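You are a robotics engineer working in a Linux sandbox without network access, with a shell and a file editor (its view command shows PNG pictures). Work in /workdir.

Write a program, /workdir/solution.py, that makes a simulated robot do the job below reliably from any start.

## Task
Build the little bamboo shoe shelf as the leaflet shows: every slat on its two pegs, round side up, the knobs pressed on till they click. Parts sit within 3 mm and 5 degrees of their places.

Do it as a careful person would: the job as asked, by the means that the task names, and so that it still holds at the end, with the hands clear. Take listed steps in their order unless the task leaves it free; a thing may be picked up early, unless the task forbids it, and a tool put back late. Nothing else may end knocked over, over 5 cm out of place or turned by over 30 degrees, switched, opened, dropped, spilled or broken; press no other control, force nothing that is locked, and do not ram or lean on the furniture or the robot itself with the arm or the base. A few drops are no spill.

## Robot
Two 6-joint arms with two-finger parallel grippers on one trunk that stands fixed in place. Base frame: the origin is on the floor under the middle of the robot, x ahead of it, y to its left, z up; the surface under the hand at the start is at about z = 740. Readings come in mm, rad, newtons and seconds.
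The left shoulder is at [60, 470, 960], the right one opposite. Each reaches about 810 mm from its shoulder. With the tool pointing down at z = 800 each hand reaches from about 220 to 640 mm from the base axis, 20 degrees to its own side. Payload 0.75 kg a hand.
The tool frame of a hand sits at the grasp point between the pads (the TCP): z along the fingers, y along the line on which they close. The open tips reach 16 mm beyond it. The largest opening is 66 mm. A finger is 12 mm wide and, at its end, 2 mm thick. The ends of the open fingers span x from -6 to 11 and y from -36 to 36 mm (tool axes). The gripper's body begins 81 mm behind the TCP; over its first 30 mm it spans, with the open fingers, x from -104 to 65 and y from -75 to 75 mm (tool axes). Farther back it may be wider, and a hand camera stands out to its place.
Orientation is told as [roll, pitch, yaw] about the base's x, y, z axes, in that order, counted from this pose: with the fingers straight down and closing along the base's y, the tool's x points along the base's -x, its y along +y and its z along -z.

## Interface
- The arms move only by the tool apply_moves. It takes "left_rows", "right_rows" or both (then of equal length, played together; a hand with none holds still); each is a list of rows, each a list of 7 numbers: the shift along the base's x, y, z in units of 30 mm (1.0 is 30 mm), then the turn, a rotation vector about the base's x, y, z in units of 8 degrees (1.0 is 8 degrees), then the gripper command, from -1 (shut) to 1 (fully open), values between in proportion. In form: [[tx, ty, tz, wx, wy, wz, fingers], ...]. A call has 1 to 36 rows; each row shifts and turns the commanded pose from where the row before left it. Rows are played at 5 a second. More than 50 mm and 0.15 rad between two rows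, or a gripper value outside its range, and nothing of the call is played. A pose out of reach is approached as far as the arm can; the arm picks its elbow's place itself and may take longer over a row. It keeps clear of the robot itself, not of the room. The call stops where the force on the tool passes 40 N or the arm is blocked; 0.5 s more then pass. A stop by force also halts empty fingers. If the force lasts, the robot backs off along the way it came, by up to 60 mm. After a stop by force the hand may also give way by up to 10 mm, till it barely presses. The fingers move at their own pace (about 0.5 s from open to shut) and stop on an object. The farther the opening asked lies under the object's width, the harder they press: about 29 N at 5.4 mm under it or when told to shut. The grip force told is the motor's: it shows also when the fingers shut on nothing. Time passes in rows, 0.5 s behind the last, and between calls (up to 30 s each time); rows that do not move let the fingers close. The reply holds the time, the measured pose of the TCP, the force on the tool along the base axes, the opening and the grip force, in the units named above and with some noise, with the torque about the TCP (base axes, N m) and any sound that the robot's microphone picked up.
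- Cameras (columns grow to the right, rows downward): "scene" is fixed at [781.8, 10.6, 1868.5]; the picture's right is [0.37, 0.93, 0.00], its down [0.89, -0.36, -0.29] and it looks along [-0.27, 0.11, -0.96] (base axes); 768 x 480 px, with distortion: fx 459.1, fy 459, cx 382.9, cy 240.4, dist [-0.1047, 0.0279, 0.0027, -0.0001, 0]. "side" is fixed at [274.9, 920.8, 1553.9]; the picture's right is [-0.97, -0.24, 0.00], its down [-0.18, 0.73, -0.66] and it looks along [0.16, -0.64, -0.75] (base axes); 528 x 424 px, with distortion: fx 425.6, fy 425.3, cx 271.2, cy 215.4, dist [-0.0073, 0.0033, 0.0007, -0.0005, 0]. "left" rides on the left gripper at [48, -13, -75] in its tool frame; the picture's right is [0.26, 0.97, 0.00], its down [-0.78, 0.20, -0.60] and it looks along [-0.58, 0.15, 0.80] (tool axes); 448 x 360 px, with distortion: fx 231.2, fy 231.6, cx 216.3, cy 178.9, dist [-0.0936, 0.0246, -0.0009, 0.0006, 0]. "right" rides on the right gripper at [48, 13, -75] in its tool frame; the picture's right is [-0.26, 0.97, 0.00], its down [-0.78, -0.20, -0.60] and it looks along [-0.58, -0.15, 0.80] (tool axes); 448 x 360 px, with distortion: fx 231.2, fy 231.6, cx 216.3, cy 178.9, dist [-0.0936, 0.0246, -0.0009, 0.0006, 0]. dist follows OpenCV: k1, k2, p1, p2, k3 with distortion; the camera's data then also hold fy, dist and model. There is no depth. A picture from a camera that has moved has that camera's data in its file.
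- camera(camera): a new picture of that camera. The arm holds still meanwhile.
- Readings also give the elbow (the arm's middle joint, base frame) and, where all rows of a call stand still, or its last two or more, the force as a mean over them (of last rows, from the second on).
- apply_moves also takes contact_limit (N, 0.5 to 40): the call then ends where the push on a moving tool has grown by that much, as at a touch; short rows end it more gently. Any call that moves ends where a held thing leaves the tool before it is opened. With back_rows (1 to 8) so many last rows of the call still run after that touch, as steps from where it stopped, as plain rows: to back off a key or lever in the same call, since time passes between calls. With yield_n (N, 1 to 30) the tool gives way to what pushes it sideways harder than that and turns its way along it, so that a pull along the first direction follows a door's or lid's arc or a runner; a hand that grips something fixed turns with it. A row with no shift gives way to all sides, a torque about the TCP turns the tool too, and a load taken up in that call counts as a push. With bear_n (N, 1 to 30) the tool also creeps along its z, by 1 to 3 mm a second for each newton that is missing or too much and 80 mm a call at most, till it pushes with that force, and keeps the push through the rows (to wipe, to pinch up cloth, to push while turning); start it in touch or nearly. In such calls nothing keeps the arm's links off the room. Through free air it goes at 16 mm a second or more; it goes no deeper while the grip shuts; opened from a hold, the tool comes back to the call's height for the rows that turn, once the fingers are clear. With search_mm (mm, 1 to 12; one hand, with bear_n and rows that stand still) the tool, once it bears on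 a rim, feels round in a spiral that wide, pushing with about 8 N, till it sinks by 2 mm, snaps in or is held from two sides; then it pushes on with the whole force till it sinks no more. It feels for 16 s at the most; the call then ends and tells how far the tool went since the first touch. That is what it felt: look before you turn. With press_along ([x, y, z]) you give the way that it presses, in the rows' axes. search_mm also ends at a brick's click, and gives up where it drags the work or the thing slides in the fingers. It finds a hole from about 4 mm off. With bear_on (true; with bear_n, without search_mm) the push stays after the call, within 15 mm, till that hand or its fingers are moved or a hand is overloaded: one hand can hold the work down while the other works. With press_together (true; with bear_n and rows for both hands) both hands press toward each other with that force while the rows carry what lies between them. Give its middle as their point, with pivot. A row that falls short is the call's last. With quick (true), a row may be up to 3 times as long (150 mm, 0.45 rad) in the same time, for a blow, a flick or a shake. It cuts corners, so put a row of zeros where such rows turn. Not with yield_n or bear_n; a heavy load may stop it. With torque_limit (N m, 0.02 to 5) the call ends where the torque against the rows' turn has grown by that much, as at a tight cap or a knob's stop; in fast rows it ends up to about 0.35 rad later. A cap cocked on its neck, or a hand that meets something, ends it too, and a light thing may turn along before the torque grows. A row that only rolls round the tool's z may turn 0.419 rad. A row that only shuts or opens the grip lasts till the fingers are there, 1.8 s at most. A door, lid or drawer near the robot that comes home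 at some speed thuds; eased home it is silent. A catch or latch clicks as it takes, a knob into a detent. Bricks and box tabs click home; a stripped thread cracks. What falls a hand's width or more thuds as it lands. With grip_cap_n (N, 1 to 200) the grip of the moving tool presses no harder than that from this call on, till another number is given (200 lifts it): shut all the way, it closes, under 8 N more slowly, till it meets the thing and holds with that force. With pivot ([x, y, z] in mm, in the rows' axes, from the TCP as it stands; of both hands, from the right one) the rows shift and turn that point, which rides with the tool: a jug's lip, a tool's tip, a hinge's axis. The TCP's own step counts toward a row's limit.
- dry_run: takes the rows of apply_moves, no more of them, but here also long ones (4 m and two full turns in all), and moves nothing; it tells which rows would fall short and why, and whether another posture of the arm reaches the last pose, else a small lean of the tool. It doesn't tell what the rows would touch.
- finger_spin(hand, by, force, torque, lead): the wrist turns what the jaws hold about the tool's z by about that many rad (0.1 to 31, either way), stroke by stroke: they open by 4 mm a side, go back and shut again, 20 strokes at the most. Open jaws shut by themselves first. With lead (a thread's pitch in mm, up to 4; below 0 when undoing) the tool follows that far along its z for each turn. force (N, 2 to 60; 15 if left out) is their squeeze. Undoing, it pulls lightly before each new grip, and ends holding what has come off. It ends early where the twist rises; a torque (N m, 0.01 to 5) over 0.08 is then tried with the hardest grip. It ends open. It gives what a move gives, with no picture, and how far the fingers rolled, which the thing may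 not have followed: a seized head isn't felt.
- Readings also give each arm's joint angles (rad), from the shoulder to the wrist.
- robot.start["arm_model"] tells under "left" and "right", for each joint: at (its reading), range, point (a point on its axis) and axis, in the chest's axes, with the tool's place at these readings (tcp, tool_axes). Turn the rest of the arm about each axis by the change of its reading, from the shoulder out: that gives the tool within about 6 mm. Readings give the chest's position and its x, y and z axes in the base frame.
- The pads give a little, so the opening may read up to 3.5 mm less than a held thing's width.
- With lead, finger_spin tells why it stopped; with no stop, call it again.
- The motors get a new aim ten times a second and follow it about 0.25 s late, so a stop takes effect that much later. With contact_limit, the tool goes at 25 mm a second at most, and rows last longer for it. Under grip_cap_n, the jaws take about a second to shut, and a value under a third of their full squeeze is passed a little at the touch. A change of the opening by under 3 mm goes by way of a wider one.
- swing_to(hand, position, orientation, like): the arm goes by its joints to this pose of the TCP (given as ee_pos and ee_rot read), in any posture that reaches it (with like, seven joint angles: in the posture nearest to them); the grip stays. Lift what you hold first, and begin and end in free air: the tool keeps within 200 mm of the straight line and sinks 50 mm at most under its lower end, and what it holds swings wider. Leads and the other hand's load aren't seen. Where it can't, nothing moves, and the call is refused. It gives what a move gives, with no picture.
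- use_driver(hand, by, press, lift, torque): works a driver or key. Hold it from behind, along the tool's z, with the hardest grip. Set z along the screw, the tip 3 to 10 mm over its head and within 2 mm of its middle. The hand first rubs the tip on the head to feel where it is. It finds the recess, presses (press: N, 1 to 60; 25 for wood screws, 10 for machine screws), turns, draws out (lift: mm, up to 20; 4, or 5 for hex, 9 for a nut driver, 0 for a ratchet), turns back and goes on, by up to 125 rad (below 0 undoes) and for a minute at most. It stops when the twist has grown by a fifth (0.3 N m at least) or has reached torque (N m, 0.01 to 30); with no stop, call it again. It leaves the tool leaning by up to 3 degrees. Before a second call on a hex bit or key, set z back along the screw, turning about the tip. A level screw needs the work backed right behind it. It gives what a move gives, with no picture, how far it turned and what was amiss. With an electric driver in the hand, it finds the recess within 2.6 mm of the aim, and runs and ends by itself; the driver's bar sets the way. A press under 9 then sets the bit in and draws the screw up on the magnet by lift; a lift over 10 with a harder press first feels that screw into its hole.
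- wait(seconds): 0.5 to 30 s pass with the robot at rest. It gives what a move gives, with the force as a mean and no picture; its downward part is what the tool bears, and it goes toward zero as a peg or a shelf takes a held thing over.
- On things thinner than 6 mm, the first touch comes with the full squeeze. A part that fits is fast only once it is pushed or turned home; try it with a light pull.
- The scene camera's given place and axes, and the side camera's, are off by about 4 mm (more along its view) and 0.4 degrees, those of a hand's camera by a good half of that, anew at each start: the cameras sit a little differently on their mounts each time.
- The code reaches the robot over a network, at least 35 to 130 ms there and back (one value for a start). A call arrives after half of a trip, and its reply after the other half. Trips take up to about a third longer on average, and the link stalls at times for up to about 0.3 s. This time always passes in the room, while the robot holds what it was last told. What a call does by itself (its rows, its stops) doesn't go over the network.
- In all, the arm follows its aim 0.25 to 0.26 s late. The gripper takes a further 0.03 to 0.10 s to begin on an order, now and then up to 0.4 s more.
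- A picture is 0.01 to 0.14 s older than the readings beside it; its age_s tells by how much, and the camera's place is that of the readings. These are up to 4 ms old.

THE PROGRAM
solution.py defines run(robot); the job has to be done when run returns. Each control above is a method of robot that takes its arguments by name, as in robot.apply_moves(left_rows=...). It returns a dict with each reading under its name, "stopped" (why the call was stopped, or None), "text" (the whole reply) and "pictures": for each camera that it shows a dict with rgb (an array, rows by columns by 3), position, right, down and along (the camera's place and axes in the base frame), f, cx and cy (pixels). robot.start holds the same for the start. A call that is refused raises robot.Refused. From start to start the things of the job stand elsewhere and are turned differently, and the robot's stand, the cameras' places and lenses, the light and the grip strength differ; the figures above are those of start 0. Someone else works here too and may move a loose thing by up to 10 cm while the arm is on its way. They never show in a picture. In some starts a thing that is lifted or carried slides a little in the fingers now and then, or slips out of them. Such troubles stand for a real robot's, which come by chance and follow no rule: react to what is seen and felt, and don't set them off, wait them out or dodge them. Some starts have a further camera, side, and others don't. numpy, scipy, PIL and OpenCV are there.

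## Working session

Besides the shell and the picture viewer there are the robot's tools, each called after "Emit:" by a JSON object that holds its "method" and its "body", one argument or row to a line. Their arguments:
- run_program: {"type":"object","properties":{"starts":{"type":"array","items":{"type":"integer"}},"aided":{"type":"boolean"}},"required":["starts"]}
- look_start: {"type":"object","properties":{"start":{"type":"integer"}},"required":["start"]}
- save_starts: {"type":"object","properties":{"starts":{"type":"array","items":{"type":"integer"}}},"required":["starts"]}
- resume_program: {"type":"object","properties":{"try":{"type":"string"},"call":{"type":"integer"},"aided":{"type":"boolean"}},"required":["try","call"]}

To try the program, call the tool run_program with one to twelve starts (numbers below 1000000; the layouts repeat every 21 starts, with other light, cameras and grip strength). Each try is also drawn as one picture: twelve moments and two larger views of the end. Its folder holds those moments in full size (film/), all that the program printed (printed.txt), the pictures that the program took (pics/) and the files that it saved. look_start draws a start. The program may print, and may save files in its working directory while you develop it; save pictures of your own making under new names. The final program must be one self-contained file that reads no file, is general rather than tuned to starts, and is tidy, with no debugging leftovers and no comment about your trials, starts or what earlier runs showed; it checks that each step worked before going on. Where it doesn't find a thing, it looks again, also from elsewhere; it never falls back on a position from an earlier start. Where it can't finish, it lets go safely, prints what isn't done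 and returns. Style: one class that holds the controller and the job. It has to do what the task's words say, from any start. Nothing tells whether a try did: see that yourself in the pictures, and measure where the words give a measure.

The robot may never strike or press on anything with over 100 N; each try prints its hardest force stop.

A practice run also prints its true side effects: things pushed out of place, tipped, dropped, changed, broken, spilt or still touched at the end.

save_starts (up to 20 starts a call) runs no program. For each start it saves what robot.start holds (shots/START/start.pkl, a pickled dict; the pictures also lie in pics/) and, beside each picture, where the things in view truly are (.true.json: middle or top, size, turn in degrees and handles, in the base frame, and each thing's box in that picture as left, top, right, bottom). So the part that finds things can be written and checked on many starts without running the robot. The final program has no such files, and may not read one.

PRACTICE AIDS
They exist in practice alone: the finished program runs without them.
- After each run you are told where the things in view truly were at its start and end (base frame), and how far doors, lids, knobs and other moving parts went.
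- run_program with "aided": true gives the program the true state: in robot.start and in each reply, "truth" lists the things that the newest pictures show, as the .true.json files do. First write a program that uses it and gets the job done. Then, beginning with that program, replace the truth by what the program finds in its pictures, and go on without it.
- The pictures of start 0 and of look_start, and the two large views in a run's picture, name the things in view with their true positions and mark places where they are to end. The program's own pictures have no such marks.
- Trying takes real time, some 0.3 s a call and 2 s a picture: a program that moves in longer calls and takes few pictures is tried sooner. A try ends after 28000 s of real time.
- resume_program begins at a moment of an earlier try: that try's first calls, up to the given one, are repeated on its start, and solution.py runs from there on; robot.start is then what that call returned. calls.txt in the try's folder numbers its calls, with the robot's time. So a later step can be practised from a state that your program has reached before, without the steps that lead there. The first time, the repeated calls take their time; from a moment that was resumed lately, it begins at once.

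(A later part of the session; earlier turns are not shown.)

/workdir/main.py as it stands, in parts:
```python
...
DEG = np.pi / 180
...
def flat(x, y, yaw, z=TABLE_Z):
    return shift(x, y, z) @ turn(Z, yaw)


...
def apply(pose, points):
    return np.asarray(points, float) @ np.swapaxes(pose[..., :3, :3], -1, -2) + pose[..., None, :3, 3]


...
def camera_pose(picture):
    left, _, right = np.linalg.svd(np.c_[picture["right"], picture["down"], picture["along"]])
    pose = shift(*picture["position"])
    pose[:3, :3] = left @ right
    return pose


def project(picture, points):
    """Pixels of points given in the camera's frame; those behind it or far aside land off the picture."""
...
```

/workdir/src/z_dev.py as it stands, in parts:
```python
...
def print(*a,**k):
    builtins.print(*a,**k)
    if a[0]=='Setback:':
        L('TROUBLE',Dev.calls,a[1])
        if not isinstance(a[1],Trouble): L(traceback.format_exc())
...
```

Emit:
{"method": "run_program", "body": {
  "starts": [80,81,82,83,84,85,86,88,89,90,94,96]
}}

```text
start 80: the program ran to its end; ended at 1453 s after 670 calls; force stops 0; side effects: none; picture: runs/025_start80/film.png
truly, at the start (base frame, mm): shelf frame middle [435.0, 87.0, 763.0], turned -89.0 degrees; bamboo slat middle [357.0, 287.0, 744.0], turned -92.0 degrees; bamboo slat middle [360.0, -130.0, 744.0], turned -89.0 degrees; bamboo slat middle [336.0, 337.0, 744.0], turned -95.0 degrees; bamboo slat middle [372.0, -178.0, 744.0], turned -87.0 degrees; bamboo slat middle [384.0, 396.0, 744.0], turned -93.0 degrees; bamboo slat middle [368.0, -227.0, 744.0], turned -91.0 degrees; bamboo slat middle [403.0, 473.0, 744.0], turned -94.0 degrees; bamboo slat middle [567.0, -385.0, 744.0], turned 16.0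 degrees; bamboo slat middle [364.0, 543.0, 744.0], turned 95.0 degrees; bamboo slat middle [390.0, -336.0, 744.0], turned -91.0 degrees; top rail middle [267.0, 78.0, 755.0], turned -88.0 degrees; top rail middle [598.0, 106.0, 755.0], turned -87.0 degrees; bamboo post middle [564.0, 492.0, 829.0], turned -80.0 degrees; bamboo post middle [574.0, 437.0, 829.0], turned -80.0 degrees; bamboo post middle [583.0, 382.0, 829.0], turned -80.0 degrees
truly, at the end (base frame, mm): shelf frame middle [435.0, 87.0, 763.0], turned -89.0 degrees; bamboo slat middle [433.0, 137.0, 780.0], turned -89.0 degrees; bamboo slat middle [436.0, -13.0, 910.0], turned -89.0 degrees; bamboo slat middle [434.0, 137.0, 910.0], turned -89.0 degrees; bamboo slat middle [436.0, 38.0, 780.0], turned -89.0 degrees; bamboo slat middle [433.0, 187.0, 910.0], turned -89.0 degrees; bamboo slat middle [434.0, 87.0, 780.0], turned 91.0 degrees; bamboo slat middle [432.0, 187.0, 780.0], turned -89.0 degrees; bamboo slat middle [435.0, 37.0, 910.0], turned 91.0 degrees; bamboo slat middle [435.0, 86.0, 910.0], turned 91.0 degrees; bamboo slat middle [436.0, -13.0, 780.0], turned 91.0 degrees; top rail middle [367.0, 85.0, 901.0], turned -89.0 degrees; top rail middle [503.0, 88.0, 901.0], turned -89.0 degrees; bamboo post middle [364.0, 231.0, 840.0], turned -88.0 degrees; bamboo post middle [500.0, 234.0, 840.0], turned -89.0 degrees; bamboo post middle [369.0, -59.0, 840.0], turned -148.0 degrees
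Setback: the held knob can't be made out
Setback: the held knob can't be made out
The shelf is built.

start 81: the program ran to its end; ended at 1278 s after 605 calls; force stops 0; side effects: none; picture: runs/025_start81/film.png
truly, at the start (base frame, mm): shelf frame middle [440.0, 135.0, 763.0], turned -90.0 degrees; bamboo slat middle [383.0, 338.0, 744.0], turned -82.0 degrees; bamboo slat middle [325.0, -66.0, 744.0], turned -92.0 degrees; bamboo slat middle [339.0, 400.0, 744.0], turned -97.0 degrees; bamboo slat middle [363.0, -108.0, 744.0], turned -90.0 degrees; bamboo slat middle [320.0, 487.0, 744.0], turned 106.0 degrees; bamboo slat middle [415.0, -163.0, 744.0], turned -95.0 degrees; bamboo slat middle [604.0, 468.0, 744.0], turned 14.0 degrees; bamboo slat middle [445.0, -238.0, 744.0], turned -93.0 degrees; bamboo slat middle [332.0, 570.0, 744.0], turned -89.0 degrees; bamboo slat middle [475.0, -298.0, 744.0], turned -88.0 degrees; top rail middle [288.0, 134.0, 755.0], turned -88.0 degrees; top rail middle [583.0, 135.0, 755.0], turned -90.0 degrees; bamboo post middle [520.0, 524.0, 829.0], turned -90.0 degrees; bamboo post middle [520.0, 468.0, 829.0], turned -90.0 degrees; bamboo post middle [520.0, 412.0, 829.0], turned -90.0 degrees
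truly, at the end (base frame, mm): shelf frame middle [440.0, 135.0, 763.0], turned -90.0 degrees; bamboo slat middle [440.0, 135.0, 780.0], turned -90.0 degrees; bamboo slat middle [441.0, 86.0, 910.0], turned -90.0 degrees; bamboo slat middle [439.0, 185.0, 780.0], turned -90.0 degrees; bamboo slat middle [441.0, 36.0, 780.0], turned -90.0 degrees; bamboo slat middle [439.0, 235.0, 780.0], turned 90.0 degrees; bamboo slat middle [441.0, 36.0, 910.0], turned -90.0 degrees; bamboo slat middle [441.0, 186.0, 910.0], turned 90.0 degrees; bamboo slat middle [439.0, 86.0, 780.0], turned -90.0 degrees; bamboo slat middle [440.0, 136.0, 910.0], turned -90.0 degrees; bamboo slat middle [441.0, 236.0, 910.0], turned -90.0 degrees; top rail middle [372.0, 136.0, 901.0], turned -90.0 degrees; top rail middle [509.0, 135.0, 901.0], turned -90.0 degrees; bamboo post middle [373.0, 280.0, 840.0], turned -90.0 degrees; bamboo post middle [509.0, 281.0, 840.0], turned -89.0 degrees; bamboo post middle [372.0, -9.0, 840.0], turned 179.0 degrees
Setback: the held slat can't be made out
The shelf is built.

start 82: the program ran to its end; ended at 1308 s after 617 calls; force stops 0; side effects: none; picture: runs/025_start82/film.png
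truly, at the start (base frame, mm): shelf frame middle [451.0, 42.0, 763.0], turned -92.0 degrees; bamboo slat middle [374.0, 235.0, 744.0], turned -90.0 degrees; bamboo slat middle [326.0, -158.0, 744.0], turned 95.0 degrees; bamboo slat middle [319.0, 287.0, 744.0], turned -95.0 degrees; bamboo slat middle [591.0, -254.0, 744.0], turned 24.0 degrees; bamboo slat middle [357.0, 347.0, 744.0], turned -92.0 degrees; bamboo slat middle [328.0, -248.0, 744.0], turned 114.0 degrees; bamboo slat middle [406.0, 405.0, 744.0], turned -88.0 degrees; bamboo slat middle [414.0, -334.0, 744.0], turned -93.0 degrees; bamboo slat middle [328.0, 479.0, 744.0], turned -88.0 degrees; bamboo slat middle [382.0, -388.0, 744.0], turned -96.0 degrees; top rail middle [295.0, 45.0, 755.0], turned -82.0 degrees; top rail middle [584.0, 26.0, 755.0], turned -89.0 degrees; bamboo post middle [570.0, 422.0, 829.0], turned -99.0 degrees; bamboo post middle [562.0, 366.0, 829.0], turned -99.0 degrees; bamboo post middle [553.0, 311.0, 829.0], turned -99.0 degrees
truly, at the end (base frame, mm): shelf frame middle [451.0, 42.0, 763.0], turned -92.0 degrees; bamboo slat middle [452.0, 93.0, 780.0], turned -92.0 degrees; bamboo slat middle [449.0, -8.0, 780.0], turned 89.0 degrees; bamboo slat middle [452.0, 92.0, 911.0], turned -92.0 degrees; bamboo slat middle [448.0, -58.0, 911.0], turned 88.0 degrees; bamboo slat middle [454.0, 142.0, 780.0], turned -92.0 degrees; bamboo slat middle [448.0, -58.0, 780.0], turned 88.0 degrees; bamboo slat middle [451.0, 42.0, 911.0], turned 88.0 degrees; bamboo slat middle [452.0, 43.0, 780.0], turned -91.0 degrees; bamboo slat middle [454.0, 143.0, 911.0], turned -92.0 degrees; bamboo slat middle [450.0, -8.0, 911.0], turned 88.0 degrees; top rail middle [383.0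, 45.0, 901.0], turned 89.0 degrees; top rail middle [519.0, 40.0, 901.0], turned -92.0 degrees; bamboo post middle [387.0, 190.0, 840.0], turned -92.0 degrees; bamboo post middle [523.0, 185.0, 840.0], turned -93.0 degrees; bamboo post middle [379.0, -101.0, 840.0], turned 165.0 degrees
The shelf is built.

start 83: the program ran to its end; ended at 1271 s after 613 calls; force stops 0; side effects: none; picture: runs/025_start83/film.png
truly, at the start (base frame, mm): shelf frame middle [430.0, -19.0, 763.0], turned -92.0 degrees; bamboo slat middle [367.0, 188.0, 744.0], turned -92.0 degrees; bamboo slat middle [358.0, -217.0, 744.0], turned -88.0 degrees; bamboo slat middle [339.0, 235.0, 744.0], turned -87.0 degrees; bamboo slat middle [364.0, -274.0, 744.0], turned -88.0 degrees; bamboo slat middle [351.0, 305.0, 744.0], turned -89.0 degrees; bamboo slat middle [568.0, -351.0, 744.0], turned -171.0 degrees; bamboo slat middle [354.0, 362.0, 744.0], turned -90.0 degrees; bamboo slat middle [339.0, -364.0, 744.0], turned -70.0 degrees; bamboo slat middle [339.0, 413.0, 744.0], turned -92.0 degrees; bamboo slat middle [371.0, -455.0, 744.0], turned -90.0 degrees; top rail middle [277.0, -6.0, 755.0], turned -85.0 degrees; top rail middle [570.0, -23.0, 755.0], turned -89.0 degrees; bamboo post middle [515.0, 389.0, 829.0], turned -82.0 degrees; bamboo post middle [523.0, 333.0, 829.0], turned -82.0 degrees; bamboo post middle [531.0, 278.0, 829.0], turned -82.0 degrees
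truly, at the end (base frame, mm): shelf frame middle [429.0, -20.0, 763.0], turned -92.0 degrees; bamboo slat middle [429.0, -20.0, 780.0], turned -92.0 degrees; bamboo slat middle [427.0, -69.0, 780.0], turned -92.0 degrees; bamboo slat middle [431.0, 30.0, 911.0], turned -92.0 degrees; bamboo slat middle [427.0, -70.0, 911.0], turned -92.0 degrees; bamboo slat middle [431.0, 30.0, 780.0], turned -92.0 degrees; bamboo slat middle [430.0, -20.0, 911.0], turned -92.0 degrees; bamboo slat middle [432.0, 81.0, 911.0], turned -92.0 degrees; bamboo slat middle [425.0, -120.0, 780.0], turned -92.0 degrees; bamboo slat middle [432.0, 81.0, 780.0], turned -92.0 degrees; bamboo slat middle [425.0, -119.0, 911.0], turned -92.0 degrees; top rail middle [497.0, -22.0, 901.0], turned -92.0 degrees; top rail middle [361.0, -17.0, 901.0], turned -92.0 degrees; bamboo post middle [366.0, 128.0, 840.0], turned -93.0 degrees; bamboo post middle [503.0, 123.0, 840.0], turned -138.0 degrees; bamboo post middle [356.0, -162.0, 840.0], turned -167.0 degrees
Setback: a slat has slipped out
The shelf is built.

start 84: the program ran to its end; ended at 1316 s after 641 calls; force stops 0; side effects: none; picture: runs/025_start84/film.png
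truly, at the start (base frame, mm): shelf frame middle [436.0, 130.0, 763.0], turned -93.0 degrees; bamboo slat middle [347.0, 336.0, 744.0], turned -90.0 degrees; bamboo slat middle [361.0, -69.0, 744.0], turned -90.0 degrees; bamboo slat middle [343.0, 394.0, 744.0], turned -90.0 degrees; bamboo slat middle [412.0, -116.0, 744.0], turned -95.0 degrees; bamboo slat middle [363.0, 438.0, 744.0], turned -93.0 degrees; bamboo slat middle [336.0, -183.0, 744.0], turned -94.0 degrees; bamboo slat middle [358.0, 511.0, 744.0], turned -85.0 degrees; bamboo slat middle [672.0, -222.0, 744.0], turned 43.0 degrees; bamboo slat middle [352.0, 590.0, 744.0], turned 80.0 degrees; bamboo slat middle [473.0, -290.0, 744.0], turned -84.0 degrees; top rail middle [300.0, 139.0, 755.0], turned -88.0 degrees; top rail middle [594.0, 300.0, 755.0], turned 91.0 degrees; bamboo post middle [513.0, 549.0, 829.0], turned -92.0 degrees; bamboo post middle [510.0, 493.0, 829.0], turned -92.0 degrees; bamboo post middle [508.0, 437.0, 829.0], turned -92.0 degrees
truly, at the end (base frame, mm): shelf frame middle [437.0, 129.0, 763.0], turned -93.0 degrees; bamboo slat middle [437.0, 129.0, 780.0], turned -93.0 degrees; bamboo slat middle [439.0, 179.0, 780.0], turned -93.0 degrees; bamboo slat middle [442.0, 229.0, 910.0], turned -93.0 degrees; bamboo slat middle [443.0, 229.0, 780.0], turned -93.0 degrees; bamboo slat middle [440.0, 178.0, 910.0], turned -93.0 degrees; bamboo slat middle [432.0, 28.0, 910.0], turned 87.0 degrees; bamboo slat middle [438.0, 128.0, 910.0], turned -93.0 degrees; bamboo slat middle [432.0, 29.0, 780.0], turned 87.0 degrees; bamboo slat middle [435.0, 79.0, 780.0], turned -93.0 degrees; bamboo slat middle [436.0, 78.0, 910.0], turned -93.0 degrees; top rail middle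 [506.0, 125.0, 901.0], turned -93.0 degrees; top rail middle [370.0, 132.0, 901.0], turned 87.0 degrees; bamboo post middle [376.0, 276.0, 840.0], turned -92.0 degrees; bamboo post middle [513.0, 271.0, 840.0], turned -92.0 degrees; bamboo post middle [362.0, -13.0, 840.0], turned -150.0 degrees
Setback: a slat has slipped out
The shelf is built.

start 85: the program ran to its end; ended at 1429 s after 685 calls; force stops 0; side effects: none; picture: runs/025_start85/film.png
truly, at the start (base frame, mm): shelf frame middle [479.0, 132.0, 763.0], turned -93.0 degrees; bamboo slat middle [376.0, 339.0, 744.0], turned -94.0 degrees; bamboo slat middle [396.0, -66.0, 744.0], turned -89.0 degrees; bamboo slat middle [401.0, 398.0, 744.0], turned -88.0 degrees; bamboo slat middle [409.0, -153.0, 744.0], turned -76.0 degrees; bamboo slat middle [417.0, 450.0, 744.0], turned -85.0 degrees; bamboo slat middle [550.0, -189.0, 744.0], turned -165.0 degrees; bamboo slat middle [407.0, 498.0, 744.0], turned -90.0 degrees; bamboo slat middle [667.0, -282.0, 744.0], turned -170.0 degrees; bamboo slat middle [429.0, 563.0, 744.0], turned -79.0 degrees; bamboo slat middle [382.0, -226.0, 744.0], turned -100.0 degrees; top rail middle [315.0, 131.0, 755.0], turned -85.0 degrees; top rail middle [647.0, 121.0, 755.0], turned -85.0 degrees; bamboo post middle [573.0, 514.0, 829.0], turned -68.0 degrees; bamboo post middle [594.0, 462.0, 829.0], turned -68.0 degrees; bamboo post middle [616.0, 410.0, 829.0], turned -68.0 degrees
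truly, at the end (base frame, mm): shelf frame middle [479.0, 132.0, 763.0], turned -93.0 degrees; bamboo slat middle [482.0, 181.0, 910.0], turned -94.0 degrees; bamboo slat middle [476.0, 81.0, 910.0], turned -94.0 degrees; bamboo slat middle [484.0, 232.0, 780.0], turned -93.0 degrees; bamboo slat middle [478.0, 131.0, 910.0], turned 86.0 degrees; bamboo slat middle [484.0, 232.0, 910.0], turned -94.0 degrees; bamboo slat middle [473.0, 32.0, 910.0], turned 87.0 degrees; bamboo slat middle [481.0, 182.0, 780.0], turned -93.0 degrees; bamboo slat middle [476.0, 82.0, 780.0], turned 87.0 degrees; bamboo slat middle [478.0, 132.0, 780.0], turned -93.0 degrees; bamboo slat middle [473.0, 33.0, 780.0], turned 87.0 degrees; top rail middle [411.0, 136.0, 901.0], turned -93.0 degrees; top rail middle [546.0, 128.0, 901.0], turned -93.0 degrees; bamboo post middle [419.0, 281.0, 840.0], turned -94.0 degrees; bamboo post middle [555.0, 273.0, 840.0], turned -77.0 degrees; bamboo post middle [403.0, -9.0, 840.0], turned -169.0 degrees
Setback: the rail sits badly in the fingers
Setback: the rail sits badly in the fingers
Setback: the rail sits badly in the fingers
Setback: a slat isn't where it was
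The shelf is built.

start 86: the program ran to its end; ended at 1646 s after 718 calls; force stops 0; side effects: none; picture: runs/025_start86/film.png
truly, at the start (base frame, mm): shelf frame middle [425.0, 34.0, 763.0], turned -91.0 degrees; bamboo slat middle [360.0, 244.0, 744.0], turned -88.0 degrees; bamboo slat middle [689.0, -277.0, 744.0], turned 153.0 degrees; bamboo slat middle [366.0, 322.0, 744.0], turned -99.0 degrees; bamboo slat middle [361.0, -224.0, 744.0], turned -85.0 degrees; bamboo slat middle [586.0, 390.0, 744.0], turned 178.0 degrees; bamboo slat middle [363.0, -275.0, 744.0], turned -90.0 degrees; bamboo slat middle [365.0, 384.0, 744.0], turned -84.0 degrees; bamboo slat middle [333.0, -342.0, 744.0], turned -91.0 degrees; bamboo slat middle [382.0, 500.0, 744.0], turned -85.0 degrees; bamboo slat middle [556.0, -314.0, 744.0], turned -30.0 degrees; top rail middle [274.0, 33.0, 755.0], turned -87.0 degrees; top rail middle [558.0, 45.0, 755.0], turned -93.0 degrees; bamboo post middle [520.0, 424.0, 829.0], turned -90.0 degrees; bamboo post middle [520.0, 368.0, 829.0], turned -90.0 degrees; bamboo post middle [520.0, 312.0, 829.0], turned -90.0 degrees
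truly, at the end (base frame, mm): shelf frame middle [426.0, 34.0, 763.0], turned -91.0 degrees; bamboo slat middle [428.0, 134.0, 780.0], turned -91.0 degrees; bamboo slat middle [425.0, 34.0, 780.0], turned 90.0 degrees; bamboo slat middle [427.0, 84.0, 910.0], turned -91.0 degrees; bamboo slat middle [426.0, -17.0, 780.0], turned -90.0 degrees; bamboo slat middle [427.0, 34.0, 910.0], turned -91.0 degrees; bamboo slat middle [426.0, -17.0, 910.0], turned 89.0 degrees; bamboo slat middle [427.0, 134.0, 910.0], turned -91.0 degrees; bamboo slat middle [424.0, -66.0, 780.0], turned -91.0 degrees; bamboo slat middle [427.0, 84.0, 780.0], turned -91.0 degrees; bamboo slat middle [426.0, -66.0, 910.0], turned -90.0 degrees; top rail middle [358.0, 35.0, 901.0], turned -91.0 degrees; top rail middle [494.0, 33.0, 901.0], turned -90.0 degrees; bamboo post middle [495.0, 178.0, 840.0], turned 89.0 degrees; bamboo post middle [357.0, -110.0, 840.0], turned 162.0 degrees; bamboo post middle [360.0, 180.0, 840.0], turned 157.0 degrees
Setback: a knob isn't where it was
Setback: the left arm stopped: stopped in row 36 (left hand): the held thing left the tool; the commanded pose is now the measured one
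Setback: a post isn't where it was
Setback: a post isn't where it was
Setback: a post isn't where it was
Setback: a post isn't where it was
The shelf is built.

start 88: the program ran to its end; ended at 1318 s after 643 calls; force stops 0; side effects: none; picture: runs/025_start88/film.png
truly, at the start (base frame, mm): shelf frame middle [490.0, 132.0, 763.0], turned -94.0 degrees; bamboo slat middle [391.0, 341.0, 744.0], turned -98.0 degrees; bamboo slat middle [373.0, -79.0, 744.0], turned -93.0 degrees; bamboo slat middle [409.0, 392.0, 744.0], turned -90.0 degrees; bamboo slat middle [439.0, -131.0, 744.0], turned -90.0 degrees; bamboo slat middle [367.0, 444.0, 744.0], turned -94.0 degrees; bamboo slat middle [423.0, -172.0, 744.0], turned -89.0 degrees; bamboo slat middle [369.0, 538.0, 744.0], turned -72.0 degrees; bamboo slat middle [502.0, -221.0, 744.0], turned -87.0 degrees; bamboo slat middle [697.0, 477.0, 744.0], turned -21.0 degrees; bamboo slat middle [421.0, -273.0, 744.0], turned -93.0 degrees; top rail middle [341.0, 127.0, 755.0], turned -91.0 degrees; top rail middle [640.0, 136.0, 755.0], turned -90.0 degrees; bamboo post middle [546.0, 542.0, 829.0], turned -83.0 degrees; bamboo post middle [553.0, 486.0, 829.0], turned -83.0 degrees; bamboo post middle [559.0, 431.0, 829.0], turned -83.0 degrees
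truly, at the end (base frame, mm): shelf frame middle [490.0, 131.0, 763.0], turned -94.0 degrees; bamboo slat middle [496.0, 231.0, 780.0], turned -94.0 degrees; bamboo slat middle [491.0, 132.0, 910.0], turned -93.0 degrees; bamboo slat middle [492.0, 181.0, 780.0], turned -94.0 degrees; bamboo slat middle [493.0, 181.0, 910.0], turned -93.0 degrees; bamboo slat middle [496.0, 231.0, 910.0], turned -93.0 degrees; bamboo slat middle [484.0, 31.0, 910.0], turned -93.0 degrees; bamboo slat middle [489.0, 131.0, 780.0], turned -94.0 degrees; bamboo slat middle [487.0, 82.0, 910.0], turned 87.0 degrees; bamboo slat middle [487.0, 81.0, 780.0], turned -93.0 degrees; bamboo slat middle [484.0, 32.0, 780.0], turned -94.0 degrees; top rail middle [422.0, 135.0, 901.0], turned -94.0 degrees; top rail middle [558.0, 127.0, 901.0], turned -93.0 degrees; bamboo post middle [431.0, 280.0, 840.0], turned -93.0 degrees; bamboo post middle [567.0, 272.0, 840.0], turned -93.0 degrees; bamboo post middle [413.0, -10.0, 840.0], turned -154.0 degrees
The shelf is built.

start 89: the program ran to its end; ended at 1284 s after 636 calls; force stops 0; side effects: none; picture: runs/025_start89/film.png
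truly, at the start (base frame, mm): shelf frame middle [441.0, 80.0, 763.0], turned -91.0 degrees; bamboo slat middle [367.0, 283.0, 744.0], turned -92.0 degrees; bamboo slat middle [342.0, -129.0, 744.0], turned -87.0 degrees; bamboo slat middle [329.0, 331.0, 744.0], turned -91.0 degrees; bamboo slat middle [362.0, -172.0, 744.0], turned -90.0 degrees; bamboo slat middle [328.0, 404.0, 744.0], turned 89.0 degrees; bamboo slat middle [576.0, -352.0, 744.0], turned 166.0 degrees; bamboo slat middle [324.0, 461.0, 744.0], turned -90.0 degrees; bamboo slat middle [371.0, -292.0, 744.0], turned -90.0 degrees; bamboo slat middle [359.0, 513.0, 744.0], turned -86.0 degrees; bamboo slat middle [436.0, -353.0, 744.0], turned -89.0 degrees; top rail middle [278.0, 82.0, 755.0], turned -88.0 degrees; top rail middle [591.0, 78.0, 755.0], turned -82.0 degrees; bamboo post middle [515.0, 478.0, 829.0], turned -77.0 degrees; bamboo post middle [527.0, 423.0, 829.0], turned -77.0 degrees; bamboo post middle [540.0, 368.0, 829.0], turned -77.0 degrees
truly, at the end (base frame, mm): shelf frame middle [441.0, 80.0, 763.0], turned -91.0 degrees; bamboo slat middle [442.0, 130.0, 780.0], turned -92.0 degrees; bamboo slat middle [440.0, 80.0, 910.0], turned 89.0 degrees; bamboo slat middle [443.0, 180.0, 910.0], turned -91.0 degrees; bamboo slat middle [439.0, 30.0, 780.0], turned -91.0 degrees; bamboo slat middle [443.0, 180.0, 780.0], turned 89.0 degrees; bamboo slat middle [440.0, 30.0, 910.0], turned 89.0 degrees; bamboo slat middle [442.0, 130.0, 910.0], turned -91.0 degrees; bamboo slat middle [439.0, -20.0, 780.0], turned 89.0 degrees; bamboo slat middle [440.0, 81.0, 780.0], turned -91.0 degrees; bamboo slat middle [439.0, -19.0, 910.0], turned -91.0 degrees; top rail middle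 [373.0, 82.0, 901.0], turned -91.0 degrees; top rail middle [509.0, 79.0, 901.0], turned -91.0 degrees; bamboo post middle [376.0, 226.0, 840.0], turned -91.0 degrees; bamboo post middle [512.0, 224.0, 840.0], turned -90.0 degrees; bamboo post middle [370.0, -63.0, 840.0], turned -152.0 degrees
The shelf is built.

start 90: the program ran to its end; ended at 1280 s after 635 calls; force stops 0; side effects: none; picture: runs/025_start90/film.png
truly, at the start (base frame, mm): shelf frame middle [446.0, 82.0, 763.0], turned -91.0 degrees; bamboo slat middle [360.0, 289.0, 744.0], turned -90.0 degrees; bamboo slat middle [664.0, -330.0, 744.0], turned -161.0 degrees; bamboo slat middle [356.0, 347.0, 744.0], turned -86.0 degrees; bamboo slat middle [347.0, -166.0, 744.0], turned -59.0 degrees; bamboo slat middle [351.0, 398.0, 744.0], turned -95.0 degrees; bamboo slat middle [249.0, 31.0, 744.0], turned 5.0 degrees; bamboo slat middle [366.0, 488.0, 744.0], turned -107.0 degrees; bamboo slat middle [363.0, -277.0, 744.0], turned -86.0 degrees; bamboo slat middle [341.0, 555.0, 744.0], turned -90.0 degrees; bamboo slat middle [324.0, -334.0, 744.0], turned -95.0 degrees; top rail middle [309.0, 100.0, 755.0], turned -93.0 degrees; top rail middle [586.0, 81.0, 755.0], turned -94.0 degrees; bamboo post middle [575.0, 456.0, 829.0], turned -113.0 degrees; bamboo post middle [553.0, 404.0, 829.0], turned -113.0 degrees; bamboo post middle [531.0, 353.0, 829.0], turned -113.0 degrees
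truly, at the end (base frame, mm): shelf frame middle [447.0, 82.0, 763.0], turned -91.0 degrees; bamboo slat middle [447.0, 132.0, 780.0], turned -90.0 degrees; bamboo slat middle [446.0, 33.0, 910.0], turned -91.0 degrees; bamboo slat middle [447.0, 82.0, 910.0], turned -91.0 degrees; bamboo slat middle [446.0, -18.0, 780.0], turned -90.0 degrees; bamboo slat middle [448.0, 183.0, 910.0], turned -92.0 degrees; bamboo slat middle [445.0, -17.0, 910.0], turned -91.0 degrees; bamboo slat middle [448.0, 132.0, 910.0], turned -92.0 degrees; bamboo slat middle [447.0, 33.0, 780.0], turned -91.0 degrees; bamboo slat middle [447.0, 182.0, 780.0], turned -91.0 degrees; bamboo slat middle [447.0, 82.0, 780.0], turned -91.0 degrees; top rail middle [379.0, 84.0, 901.0], turned -91.0 degrees; top rail middle [515.0, 81.0, 901.0], turned -91.0 degrees; bamboo post middle [381.0, 228.0, 840.0], turned -90.0 degrees; bamboo post middle [517.0, 226.0, 840.0], turned -92.0 degrees; bamboo post middle [377.0, -62.0, 840.0], turned -152.0 degrees
Setback: a knob isn't where it was
Setback: the right arm stopped: right hand out of reach, approached as far as the arm can
The shelf is built.

start 94: the program ran to its end; ended at 1561 s after 711 calls; force stops 0; side effects: none; picture: runs/025_start94/film.png
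truly, at the start (base frame, mm): shelf frame middle [443.0, 140.0, 763.0], turned -93.0 degrees; bamboo slat middle [402.0, 340.0, 744.0], turned -91.0 degrees; bamboo slat middle [513.0, -74.0, 744.0], turned 89.0 degrees; bamboo slat middle [400.0, 399.0, 744.0], turned -93.0 degrees; bamboo slat middle [455.0, -117.0, 744.0], turned -90.0 degrees; bamboo slat middle [411.0, 452.0, 744.0], turned -95.0 degrees; bamboo slat middle [418.0, -169.0, 744.0], turned -92.0 degrees; bamboo slat middle [407.0, 498.0, 744.0], turned -90.0 degrees; bamboo slat middle [425.0, -228.0, 744.0], turned -94.0 degrees; bamboo slat middle [396.0, 584.0, 744.0], turned -84.0 degrees; bamboo slat middle [385.0, -294.0, 744.0], turned -101.0 degrees; top rail middle [288.0, 47.0, 755.0], turned 91.0 degrees; top rail middle [624.0, 138.0, 755.0], turned -91.0 degrees; bamboo post middle [611.0, 520.0, 829.0], turned -111.0 degrees; bamboo post middle [591.0, 468.0, 829.0], turned -111.0 degrees; bamboo post middle [571.0, 415.0, 829.0], turned -111.0 degrees
truly, at the end (base frame, mm): shelf frame middle [443.0, 140.0, 763.0], turned -93.0 degrees; bamboo slat middle [444.0, 140.0, 780.0], turned -93.0 degrees; bamboo slat middle [438.0, 40.0, 780.0], turned 87.0 degrees; bamboo slat middle [449.0, 238.0, 910.0], turned -93.0 degrees; bamboo slat middle [439.0, 39.0, 910.0], turned -93.0 degrees; bamboo slat middle [443.0, 139.0, 910.0], turned -92.0 degrees; bamboo slat middle [449.0, 239.0, 780.0], turned -93.0 degrees; bamboo slat middle [446.0, 189.0, 910.0], turned -93.0 degrees; bamboo slat middle [441.0, 88.0, 910.0], turned -93.0 degrees; bamboo slat middle [440.0, 90.0, 780.0], turned -93.0 degrees; bamboo slat middle [445.0, 190.0, 780.0], turned -93.0 degrees; top rail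 middle [376.0, 142.0, 901.0], turned 87.0 degrees; top rail middle [512.0, 135.0, 901.0], turned -93.0 degrees; bamboo post middle [383.0, 287.0, 840.0], turned -94.0 degrees; bamboo post middle [519.0, 280.0, 840.0], turned -61.0 degrees; bamboo post middle [368.0, -2.0, 840.0], turned -155.0 degrees
Setback: a slat isn't where it was
Setback: the left arm stopped: stopped in row 9 (left hand): the held thing left the tool; the commanded pose is now the measured one
The shelf is built.

start 96: the program ran to its end; ended at 1272 s after 614 calls; force stops 0; side effects: none; picture: runs/025_start96/film.png
truly, at the start (base frame, mm): shelf frame middle [477.0, 133.0, 763.0], turned -90.0 degrees; bamboo slat middle [366.0, 332.0, 744.0], turned -86.0 degrees; bamboo slat middle [388.0, -75.0, 744.0], turned -91.0 degrees; bamboo slat middle [381.0, 394.0, 744.0], turned -93.0 degrees; bamboo slat middle [367.0, -129.0, 744.0], turned -93.0 degrees; bamboo slat middle [418.0, 444.0, 744.0], turned -88.0 degrees; bamboo slat middle [440.0, -185.0, 744.0], turned -93.0 degrees; bamboo slat middle [399.0, 505.0, 744.0], turned -86.0 degrees; bamboo slat middle [426.0, -236.0, 744.0], turned -95.0 degrees; bamboo slat middle [384.0, 586.0, 744.0], turned -84.0 degrees; bamboo slat middle [384.0, -300.0, 744.0], turned -80.0 degrees; top rail middle [347.0, 135.0, 755.0], turned -90.0 degrees; top rail middle [613.0, 129.0, 755.0], turned -91.0 degrees; bamboo post middle [597.0, 508.0, 829.0], turned -75.0 degrees; bamboo post middle [611.0, 454.0, 829.0], turned -75.0 degrees; bamboo post middle [626.0, 400.0, 829.0], turned -75.0 degrees
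truly, at the end (base frame, mm): shelf frame middle [477.0, 133.0, 763.0], turned -90.0 degrees; bamboo slat middle [478.0, 233.0, 911.0], turned -90.0 degrees; bamboo slat middle [476.0, 83.0, 911.0], turned -90.0 degrees; bamboo slat middle [477.0, 133.0, 911.0], turned -90.0 degrees; bamboo slat middle [476.0, 83.0, 780.0], turned -91.0 degrees; bamboo slat middle [479.0, 232.0, 780.0], turned -90.0 degrees; bamboo slat middle [477.0, 33.0, 780.0], turned -90.0 degrees; bamboo slat middle [477.0, 133.0, 780.0], turned -91.0 degrees; bamboo slat middle [476.0, 33.0, 911.0], turned -90.0 degrees; bamboo slat middle [477.0, 183.0, 780.0], turned -91.0 degrees; bamboo slat middle [477.0, 183.0, 911.0], turned -90.0 degrees; top rail middle [545.0, 133.0, 901.0], turned -91.0 degrees; top rail middle [409.0, 133.0, 901.0], turned -91.0 degrees; bamboo post middle [410.0, 278.0, 840.0], turned -91.0 degrees; bamboo post middle [546.0, 278.0, 840.0], turned -92.0 degrees; bamboo post middle [408.0, -12.0, 840.0], turned -151.0 degrees
The shelf is built.
```

```bash
cd /workdir && ls runs/025_start86 runs/025_start86/film && head -5 runs/025_start86/calls.txt && grep -c snap runs/025_start*/calls.txt; for d in runs/025_start*; do cmp $d/solution.py solution.py; done; ls runs/025_start86/pics | tail -4; python3 -c "
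import cv2; print(cv2.imread('runs/025_start86/film.png').shape)"
```

```text
runs/025_start86:
calls.txt
film
film.png
pics
printed.txt
solution.py

runs/025_start86/film:
00_0s.png
01_62s.png
02_118s.png
03_193s.png
04_312s.png
05_437s.png
06_691s.png
07_850s.png
08_1001s.png
09_1197s.png
10_1446s.png
11_1646s.png
1 8.2 s apply_moves
2 9.8 s apply_moves
3 16.4 s apply_moves
4 16.5 s camera
5 28.2 s apply_moves
runs/025_start80/calls.txt:0
runs/025_start81/calls.txt:0
runs/025_start82/calls.txt:0
runs/025_start83/calls.txt:0
runs/025_start84/calls.txt:0
runs/025_start85/calls.txt:0
runs/025_start86/calls.txt:0
runs/025_start88/calls.txt:0
runs/025_start89/calls.txt:0
runs/025_start90/calls.txt:0
runs/025_start94/calls.txt:0
runs/025_start96/calls.txt:0
771_left.json
771_left.png
774_scene.json
774_scene.png
(1000, 1280, 3)
```

View /workdir/runs/025_start86/film.png

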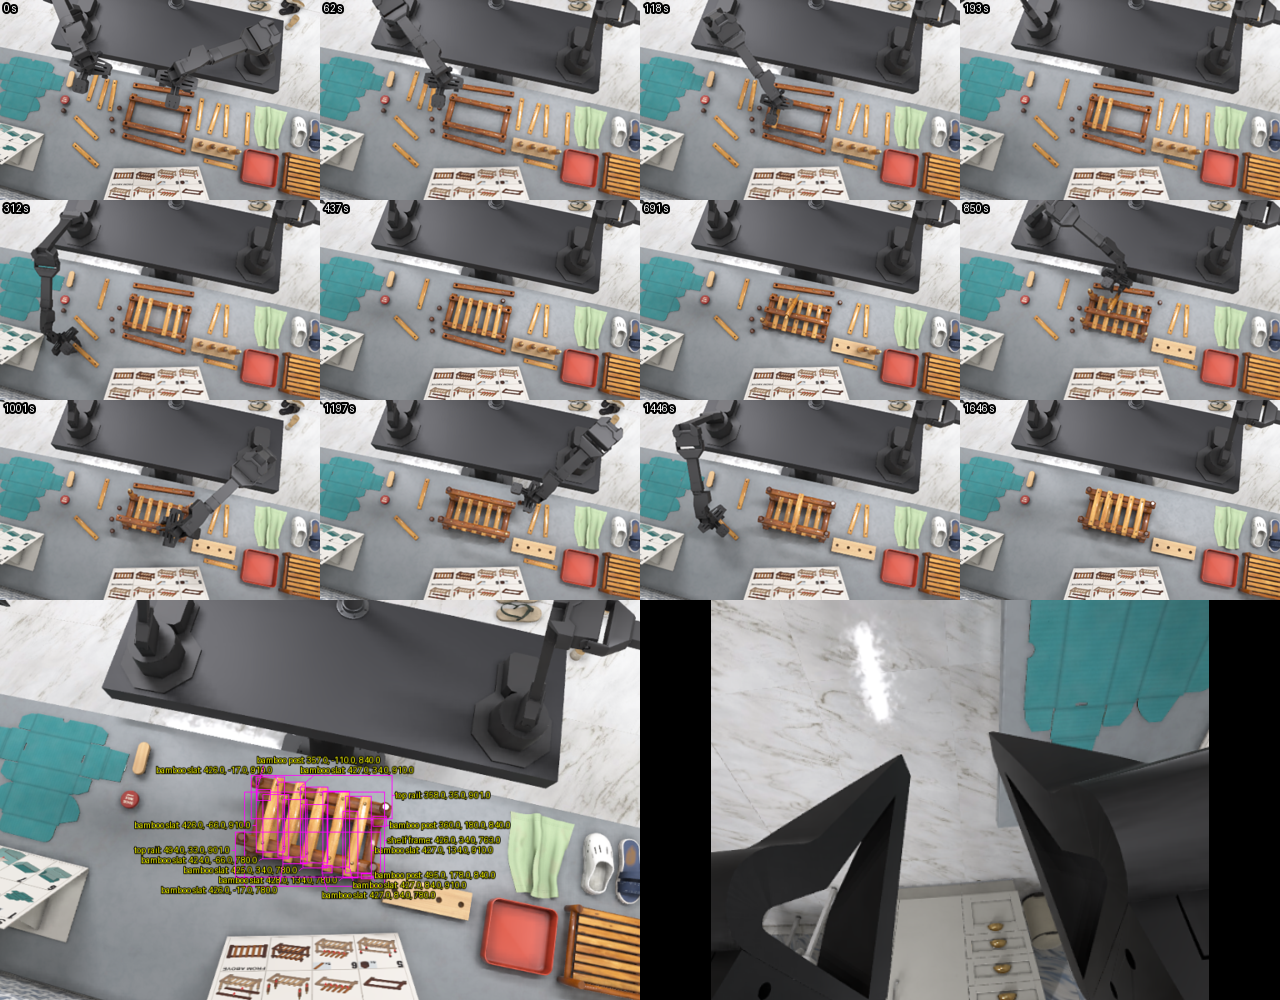

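```bash
cd /workdir && export OMP_NUM_THREADS=1 && cat > t108.py <<'EOF'
exec(open('main.py').read())
import glob,json
T={80:((435,87,-89),[(433,137,780),(436,-13,910),(434,137,910),(436,38,780),(433,187,910),(434,87,780),(432,187,780),(435,37,910),(435,86,910),(436,-13,780),(367,85,901),(503,88,901),(364,231,840),(500,234,840),(369,-59,840)]),
81:((440,135,-90),[(440,135,780),(441,86,910),(439,185,780),(441,36,780),(439,235,780),(441,36,910),(441,186,910),(439,86,780),(440,136,910),(441,236,910),(372,136,901),(509,135,901),(373,280,840),(509,281,840),(372,-9,840)]),
82:((451,42,-92),[(452,93,780),(449,-8,780),(452,92,911),(448,-58,911),(454,142,780),(448,-58,780),(451,42,911),(452,43,780),(454,143,911),(450,-8,911),(383,45,901),(519,40,901),(387,190,840),(523,185,840),(379,-101,840)]),
83:((429,-20,-92),[(429,-20,780),(427,-69,780),(431,30,911),(427,-70,911),(431,30,780),(430,-20,911),(432,81,911),(425,-120,780),(432,81,780),(425,-119,911),(497,-22,901),(361,-17,901),(366,128,840),(503,123,840),(356,-162,840)]),
84:((437,129,-93),[(437,129,780),(439,179,780),(442,229,910),(443,229,780),(440,178,910),(432,28,910),(438,128,910),(432,29,780),(435,79,780),(436,78,910),(506,125,901),(370,132,901),(376,276,840),(513,271,840),(362,-13,840)]),
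85:((479,132,-93),[(482,181,910),(476,81,910),(484,232,780),(478,131,910),(484,232,910),(473,32,910),(481,182,780),(476,82,780),(478,132,780),(473,33,780),(411,136,901),(546,128,901),(419,281,840),(555,273,840),(403,-9,840)]),
86:((426,34,-91),[(428,134,780),(425,34,780),(427,84,910),(426,-17,780),(427,34,910),(426,-17,910),(427,134,910),(424,-66,780),(427,84,780),(426,-66,910),(358,35,901),(494,33,901),(495,178,840),(357,-110,840),(360,180,840)]),
88:((490,131,-94),[(496,231,780),(491,132,910),(492,181,780),(493,181,910),(496,231,910),(484,31,910),(489,131,780),(487,82,910),(487,81,780),(484,32,780),(422,135,901),(558,127,901),(431,280,840),(567,272,840),(413,-10,840)]),
89:((441,80,-91),[(442,130,780),(440,80,910),(443,180,910),(439,30,780),(443,180,780),(440,30,910),(442,130,910),(439,-20,780),(440,81,780),(439,-19,910),(373,82,901),(509,79,901),(376,226,840),(512,224,840),(370,-63,840)]),
90:((447,82,-91),[(447,132,780),(446,33,910),(447,82,910),(446,-18,780),(448,183,910),(445,-17,910),(448,132,910),(447,33,780),(447,182,780),(447,82,780),(379,84,901),(515,81,901),(381,228,840),(517,226,840),(377,-62,840)]),
94:((443,140,-93),[(444,140,780),(438,40,780),(449,238,910),(439,39,910),(443,139,910),(449,239,780),(446,189,910),(441,88,910),(440,90,780),(445,190,780),(376,142,901),(512,135,901),(383,287,840),(519,280,840),(368,-2,840)]),
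96:((477,133,-90),[(478,233,911),(476,83,911),(477,133,911),(476,83,780),(479,232,780),(477,33,780),(477,133,780),(476,33,911),(477,183,780),(477,183,911),(545,133,901),(409,133,901),(410,278,840),(546,278,840),(408,-12,840)])}
N=np.array([(0,y,z) for y in range(-100,101,50) for z in (780,910)]+[(x,0,901) for x in(-68,68)]+[(x,y,840) for x in(-68,68) for y in(-145,145)],float)
ims=[]
for n,((x,y,a),P) in T.items():
    W=apply(flat(x,y,(a+90)*DEG,0),N); D=norm(np.array(P)[:,None]-W,axis=2); r,c=linear_sum_assignment(D); print(n,'worst mm %.1f'%D[r,c].max(),end=' | ')
    f=sorted(glob.glob(f'runs/025_start{n}/pics/*_scene.png'))[-1]; j=json.load(open(f[:-3]+'json')); im=cv2.imread(f)
    if n==80: print(list(j))
    pic=dict(j); pic.setdefault('f',j.get('fx')); pic['rgb']=im
    u=project(pic,apply(inv(camera_pose(pic)),[[x,y,850]]))[0].astype(int)
    c=cv2.resize(cv2.getRectSubPix(im,(200,160),(float(u[0]),float(u[1]))),None,fx=2.3,fy=2.3,interpolation=cv2.INTER_CUBIC); cv2.putText(c,str(n),(4,20),0,.7,(0,255,255),2); ims.append(c)
cv2.imwrite('v/a.png',np.vstack([np.hstack(ims[i:i+4]) for i in range(0,12,4)]))
EOF
python3 t108.py
```

```text
80 worst mm 1.3 | ['position', 'right', 'down', 'along', 'f', 'cx', 'cy', 'fy', 'dist', 'model', 'age_s']
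81 worst mm 1.4 | 82 worst mm 1.5 | 83 worst mm 1.5 | 84 worst mm 1.9 | 85 worst mm 1.4 | 86 worst mm 1.7 | 88 worst mm 1.5 | 89 worst mm 1.4 | 90 worst mm 1.7 | 94 worst mm 2.2 | 96 worst mm 2.2 | 
```

View /workdir/v/a.png

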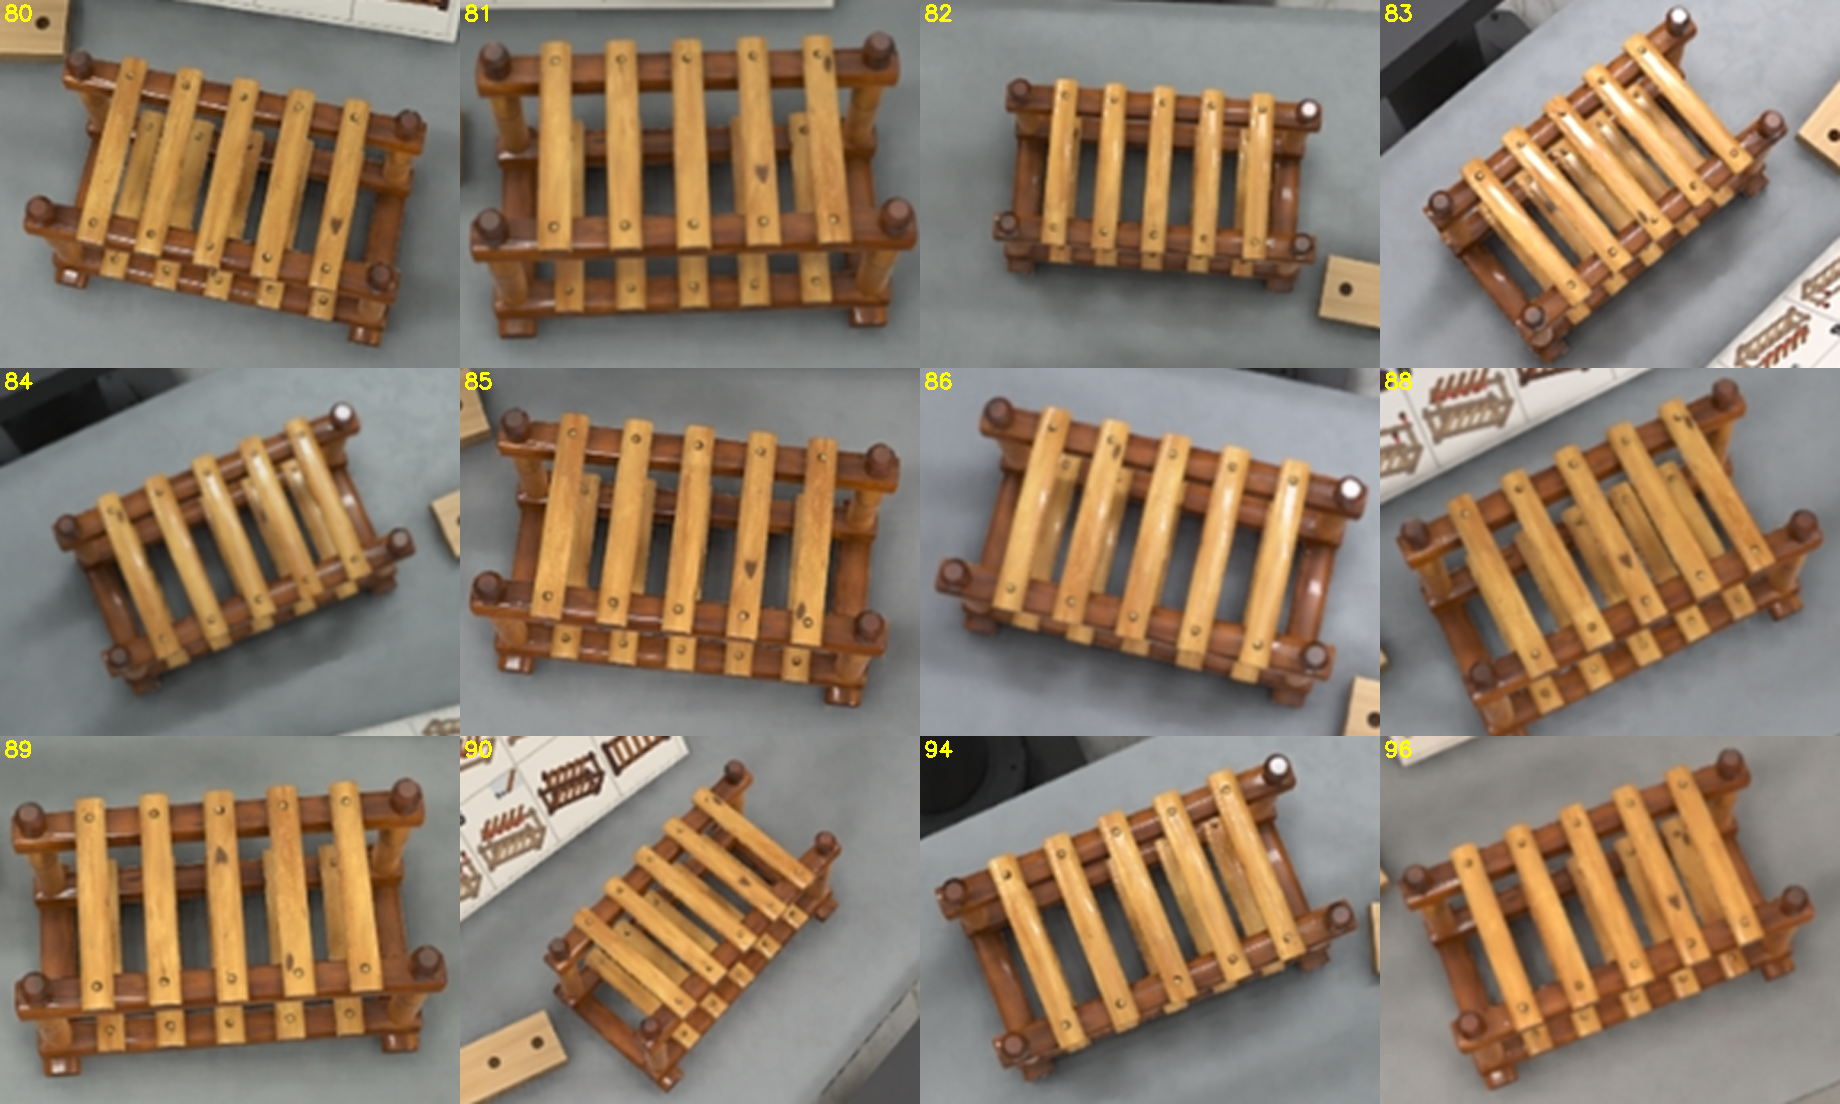

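```bash
cd /workdir && for n in 83 84 94 85 86; do echo $n $(ls runs/025_start$n/pics/*scene.png | xargs -n1 basename | cut -c1-3); done; ls runs/025_start94/pics/*.png | xargs -n1 basename | tr '\n' ' ' | sed 's/_left.png/L/g; s/_right.png/R/g; s/_scene.png/S/g'; echo; ls runs/025_start83/pics/*.png | xargs -n1 basename | tr '\n' ' ' | sed 's/_left.png/L/g; s/_right.png/R/g; s/_scene.png/S/g'; echo; ls runs/025_start84/pics/*.png | xargs -n1 basename | tr '\n' ' ' | sed 's/_left.png/L/g; s/_right.png/R/g; s/_scene.png/S/g'
```

```text
83 000 006 188 340 398 511 552 667
84 000 006 206 220 400 455 557 695
94 000 006 137 241 432 488 604 731 767
85 000 005 208 268 269 270 394 453 574 582 740
86 000 006 198 232 325 333 341 349 414 447 508 638 774
000L 000R 000S 000_side.png 006S 009L 011L 014L 016L 022R 024R 027R 029R 035L 037L 046L 049L 051L 055L 060L 064L 066L 069L 075L 077L 079L 084L 089L 092L 099R 101R 111R 114R 116R 119R 124R 127R 129R 132R 137S 139R 141R 148R 150R 158R 165L 167L 172L 174L 177L 181L 185L 189L 194R 196R 203R 206R 213R 219L 221L 225L 228L 230L 232L 236L 239L 241S 244R 246R 249R 251R 255R 257R 264R 270L 272L 281L 284L 291L 296R 298R 304R 306R 314R 317L 319L 323L 327L 329L 333L 336L 338L 342L 348L 351L 353L 355L 359L 361L 363L 366L 371L 374L 377L 379L 385L 389L 391L 396L 401L 404L 406L 408L 415L 417L 419L 422L 427L 430L 432S 435L 437L 442L 444L 446L 452L 457L 460L 462L 464L 468L 470L 472L 477L 482L 485L 488S 490L 492L 499L 502L 504L 510L 521R 523R 529R 533R 535R 540R 550R 552R 559R 563R 565R 568R 580L 582L 590L 592L 594L 596L 604S 606L 608L 614L 616L 618L 621L 625L 628L 630L 632L 637L 639L 642L 645L 649L 652L 654L 656L 660L 662L 664L 669L 673L 676L 681R 683R 687R 689R 691R 696R 701R 705R 709R 712R 718L 720L 725L 731S 734R 737R 742L 744L 750L 752L 754L 756L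 760L 763L 767S 
000L 000R 000S 000_side.png 006S 010L 012L 015L 017L 023R 025R 028R 030R 036R 038R 046R 048R 051R 058R 062R 066R 068R 071R 079R 082R 084R 087R 092R 095R 100L 103L 107L 110L 112L 114L 119L 122L 124L 127L 134L 137L 139L 141L 144L 146L 150L 154L 158L 160L 162L 168L 170L 172L 177L 181L 184L 188S 191R 193R 198R 200R 208R 213L 215L 219L 223L 225L 231L 234L 239L 242L 246L 248L 252L 255L 258L 263L 269L 274L 277L 280L 282L 287L 289L 291L 295L 299L 301L 305L 310L 313L 315L 317L 323L 325L 327L 329L 334L 337L 340S 343R 345R 350R 352R 354R 358R 362R 367R 370R 372R 374R 380R 382R 384R 386R 391R 394R 398S 400R 402R 408R 410R 412R 415R 426R 428R 434R 438R 440R 445R 453R 455R 459R 463R 465R 470R 481R 483R 488R 491R 493R 498R 511S 513R 515R 519R 521R 523R 526R 530R 534R 537R 540R 542R 552S 554R 556R 560R 562R 564R 569R 573R 576R 581L 583L 587L 589L 591L 596L 600L 603L 605L 607L 612L 614L 616L 621L 625L 629L 632L 637R 640R 642R 644R 648R 650R 652R 657R 661R 664R 667S 
000L 000R 000S 000_side.png 006S 009L 011L 014L 016L 023R 025R 028R 030R 036L 038L 043L 047L 049L 052L 056L 060L 063L 065L 071L 074L 076L 082L 087L 090L 093L 095L 101L 103L 105L 108L 112L 116L 118L 120L 129L 132L 134L 139L 142L 144L 149L 152L 154L 158L 162L 165L 171R 173R 182R 184R 187R 192R 195R 199R 202R 206S 208R 210R 220S 222R 224R 227R 229R 235R 237R 245R 251L 253L 258L 261L 268L 273R 275R 282R 284R 292R 297L 299L 305L 308L 310L 312L 317L 320L 323L 325L 331L 333L 335L 338L 344L 347L 349L 351L 355L 357L 359L 365L 370L 373L 375L 377L 382L 384L 387L 390L 395L 398L 400S 402L 404L 410L 412L 414L 417L 423L 426L 428L 430L 436L 438L 440L 444L 449L 452L 455S 457R 459R 463R 465R 467R 470R 481L 483L 487L 489L 491L 496L 506L 508L 513L 515L 517L 521L 532R 534R 540R 542R 544R 546R 557S 559L 561L 565L 567L 569L 572L 576L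 578L 583L 588L 591L 593L 595L 601L 603L 605L 608L 612L 615L 617L 619L 626L 628L 630L 633L 637L 640L 642L 644L 649L 651L 653L 656L 661L 664L 669R 671R 675R 678R 680R 684R 688R 692R 695S 
```

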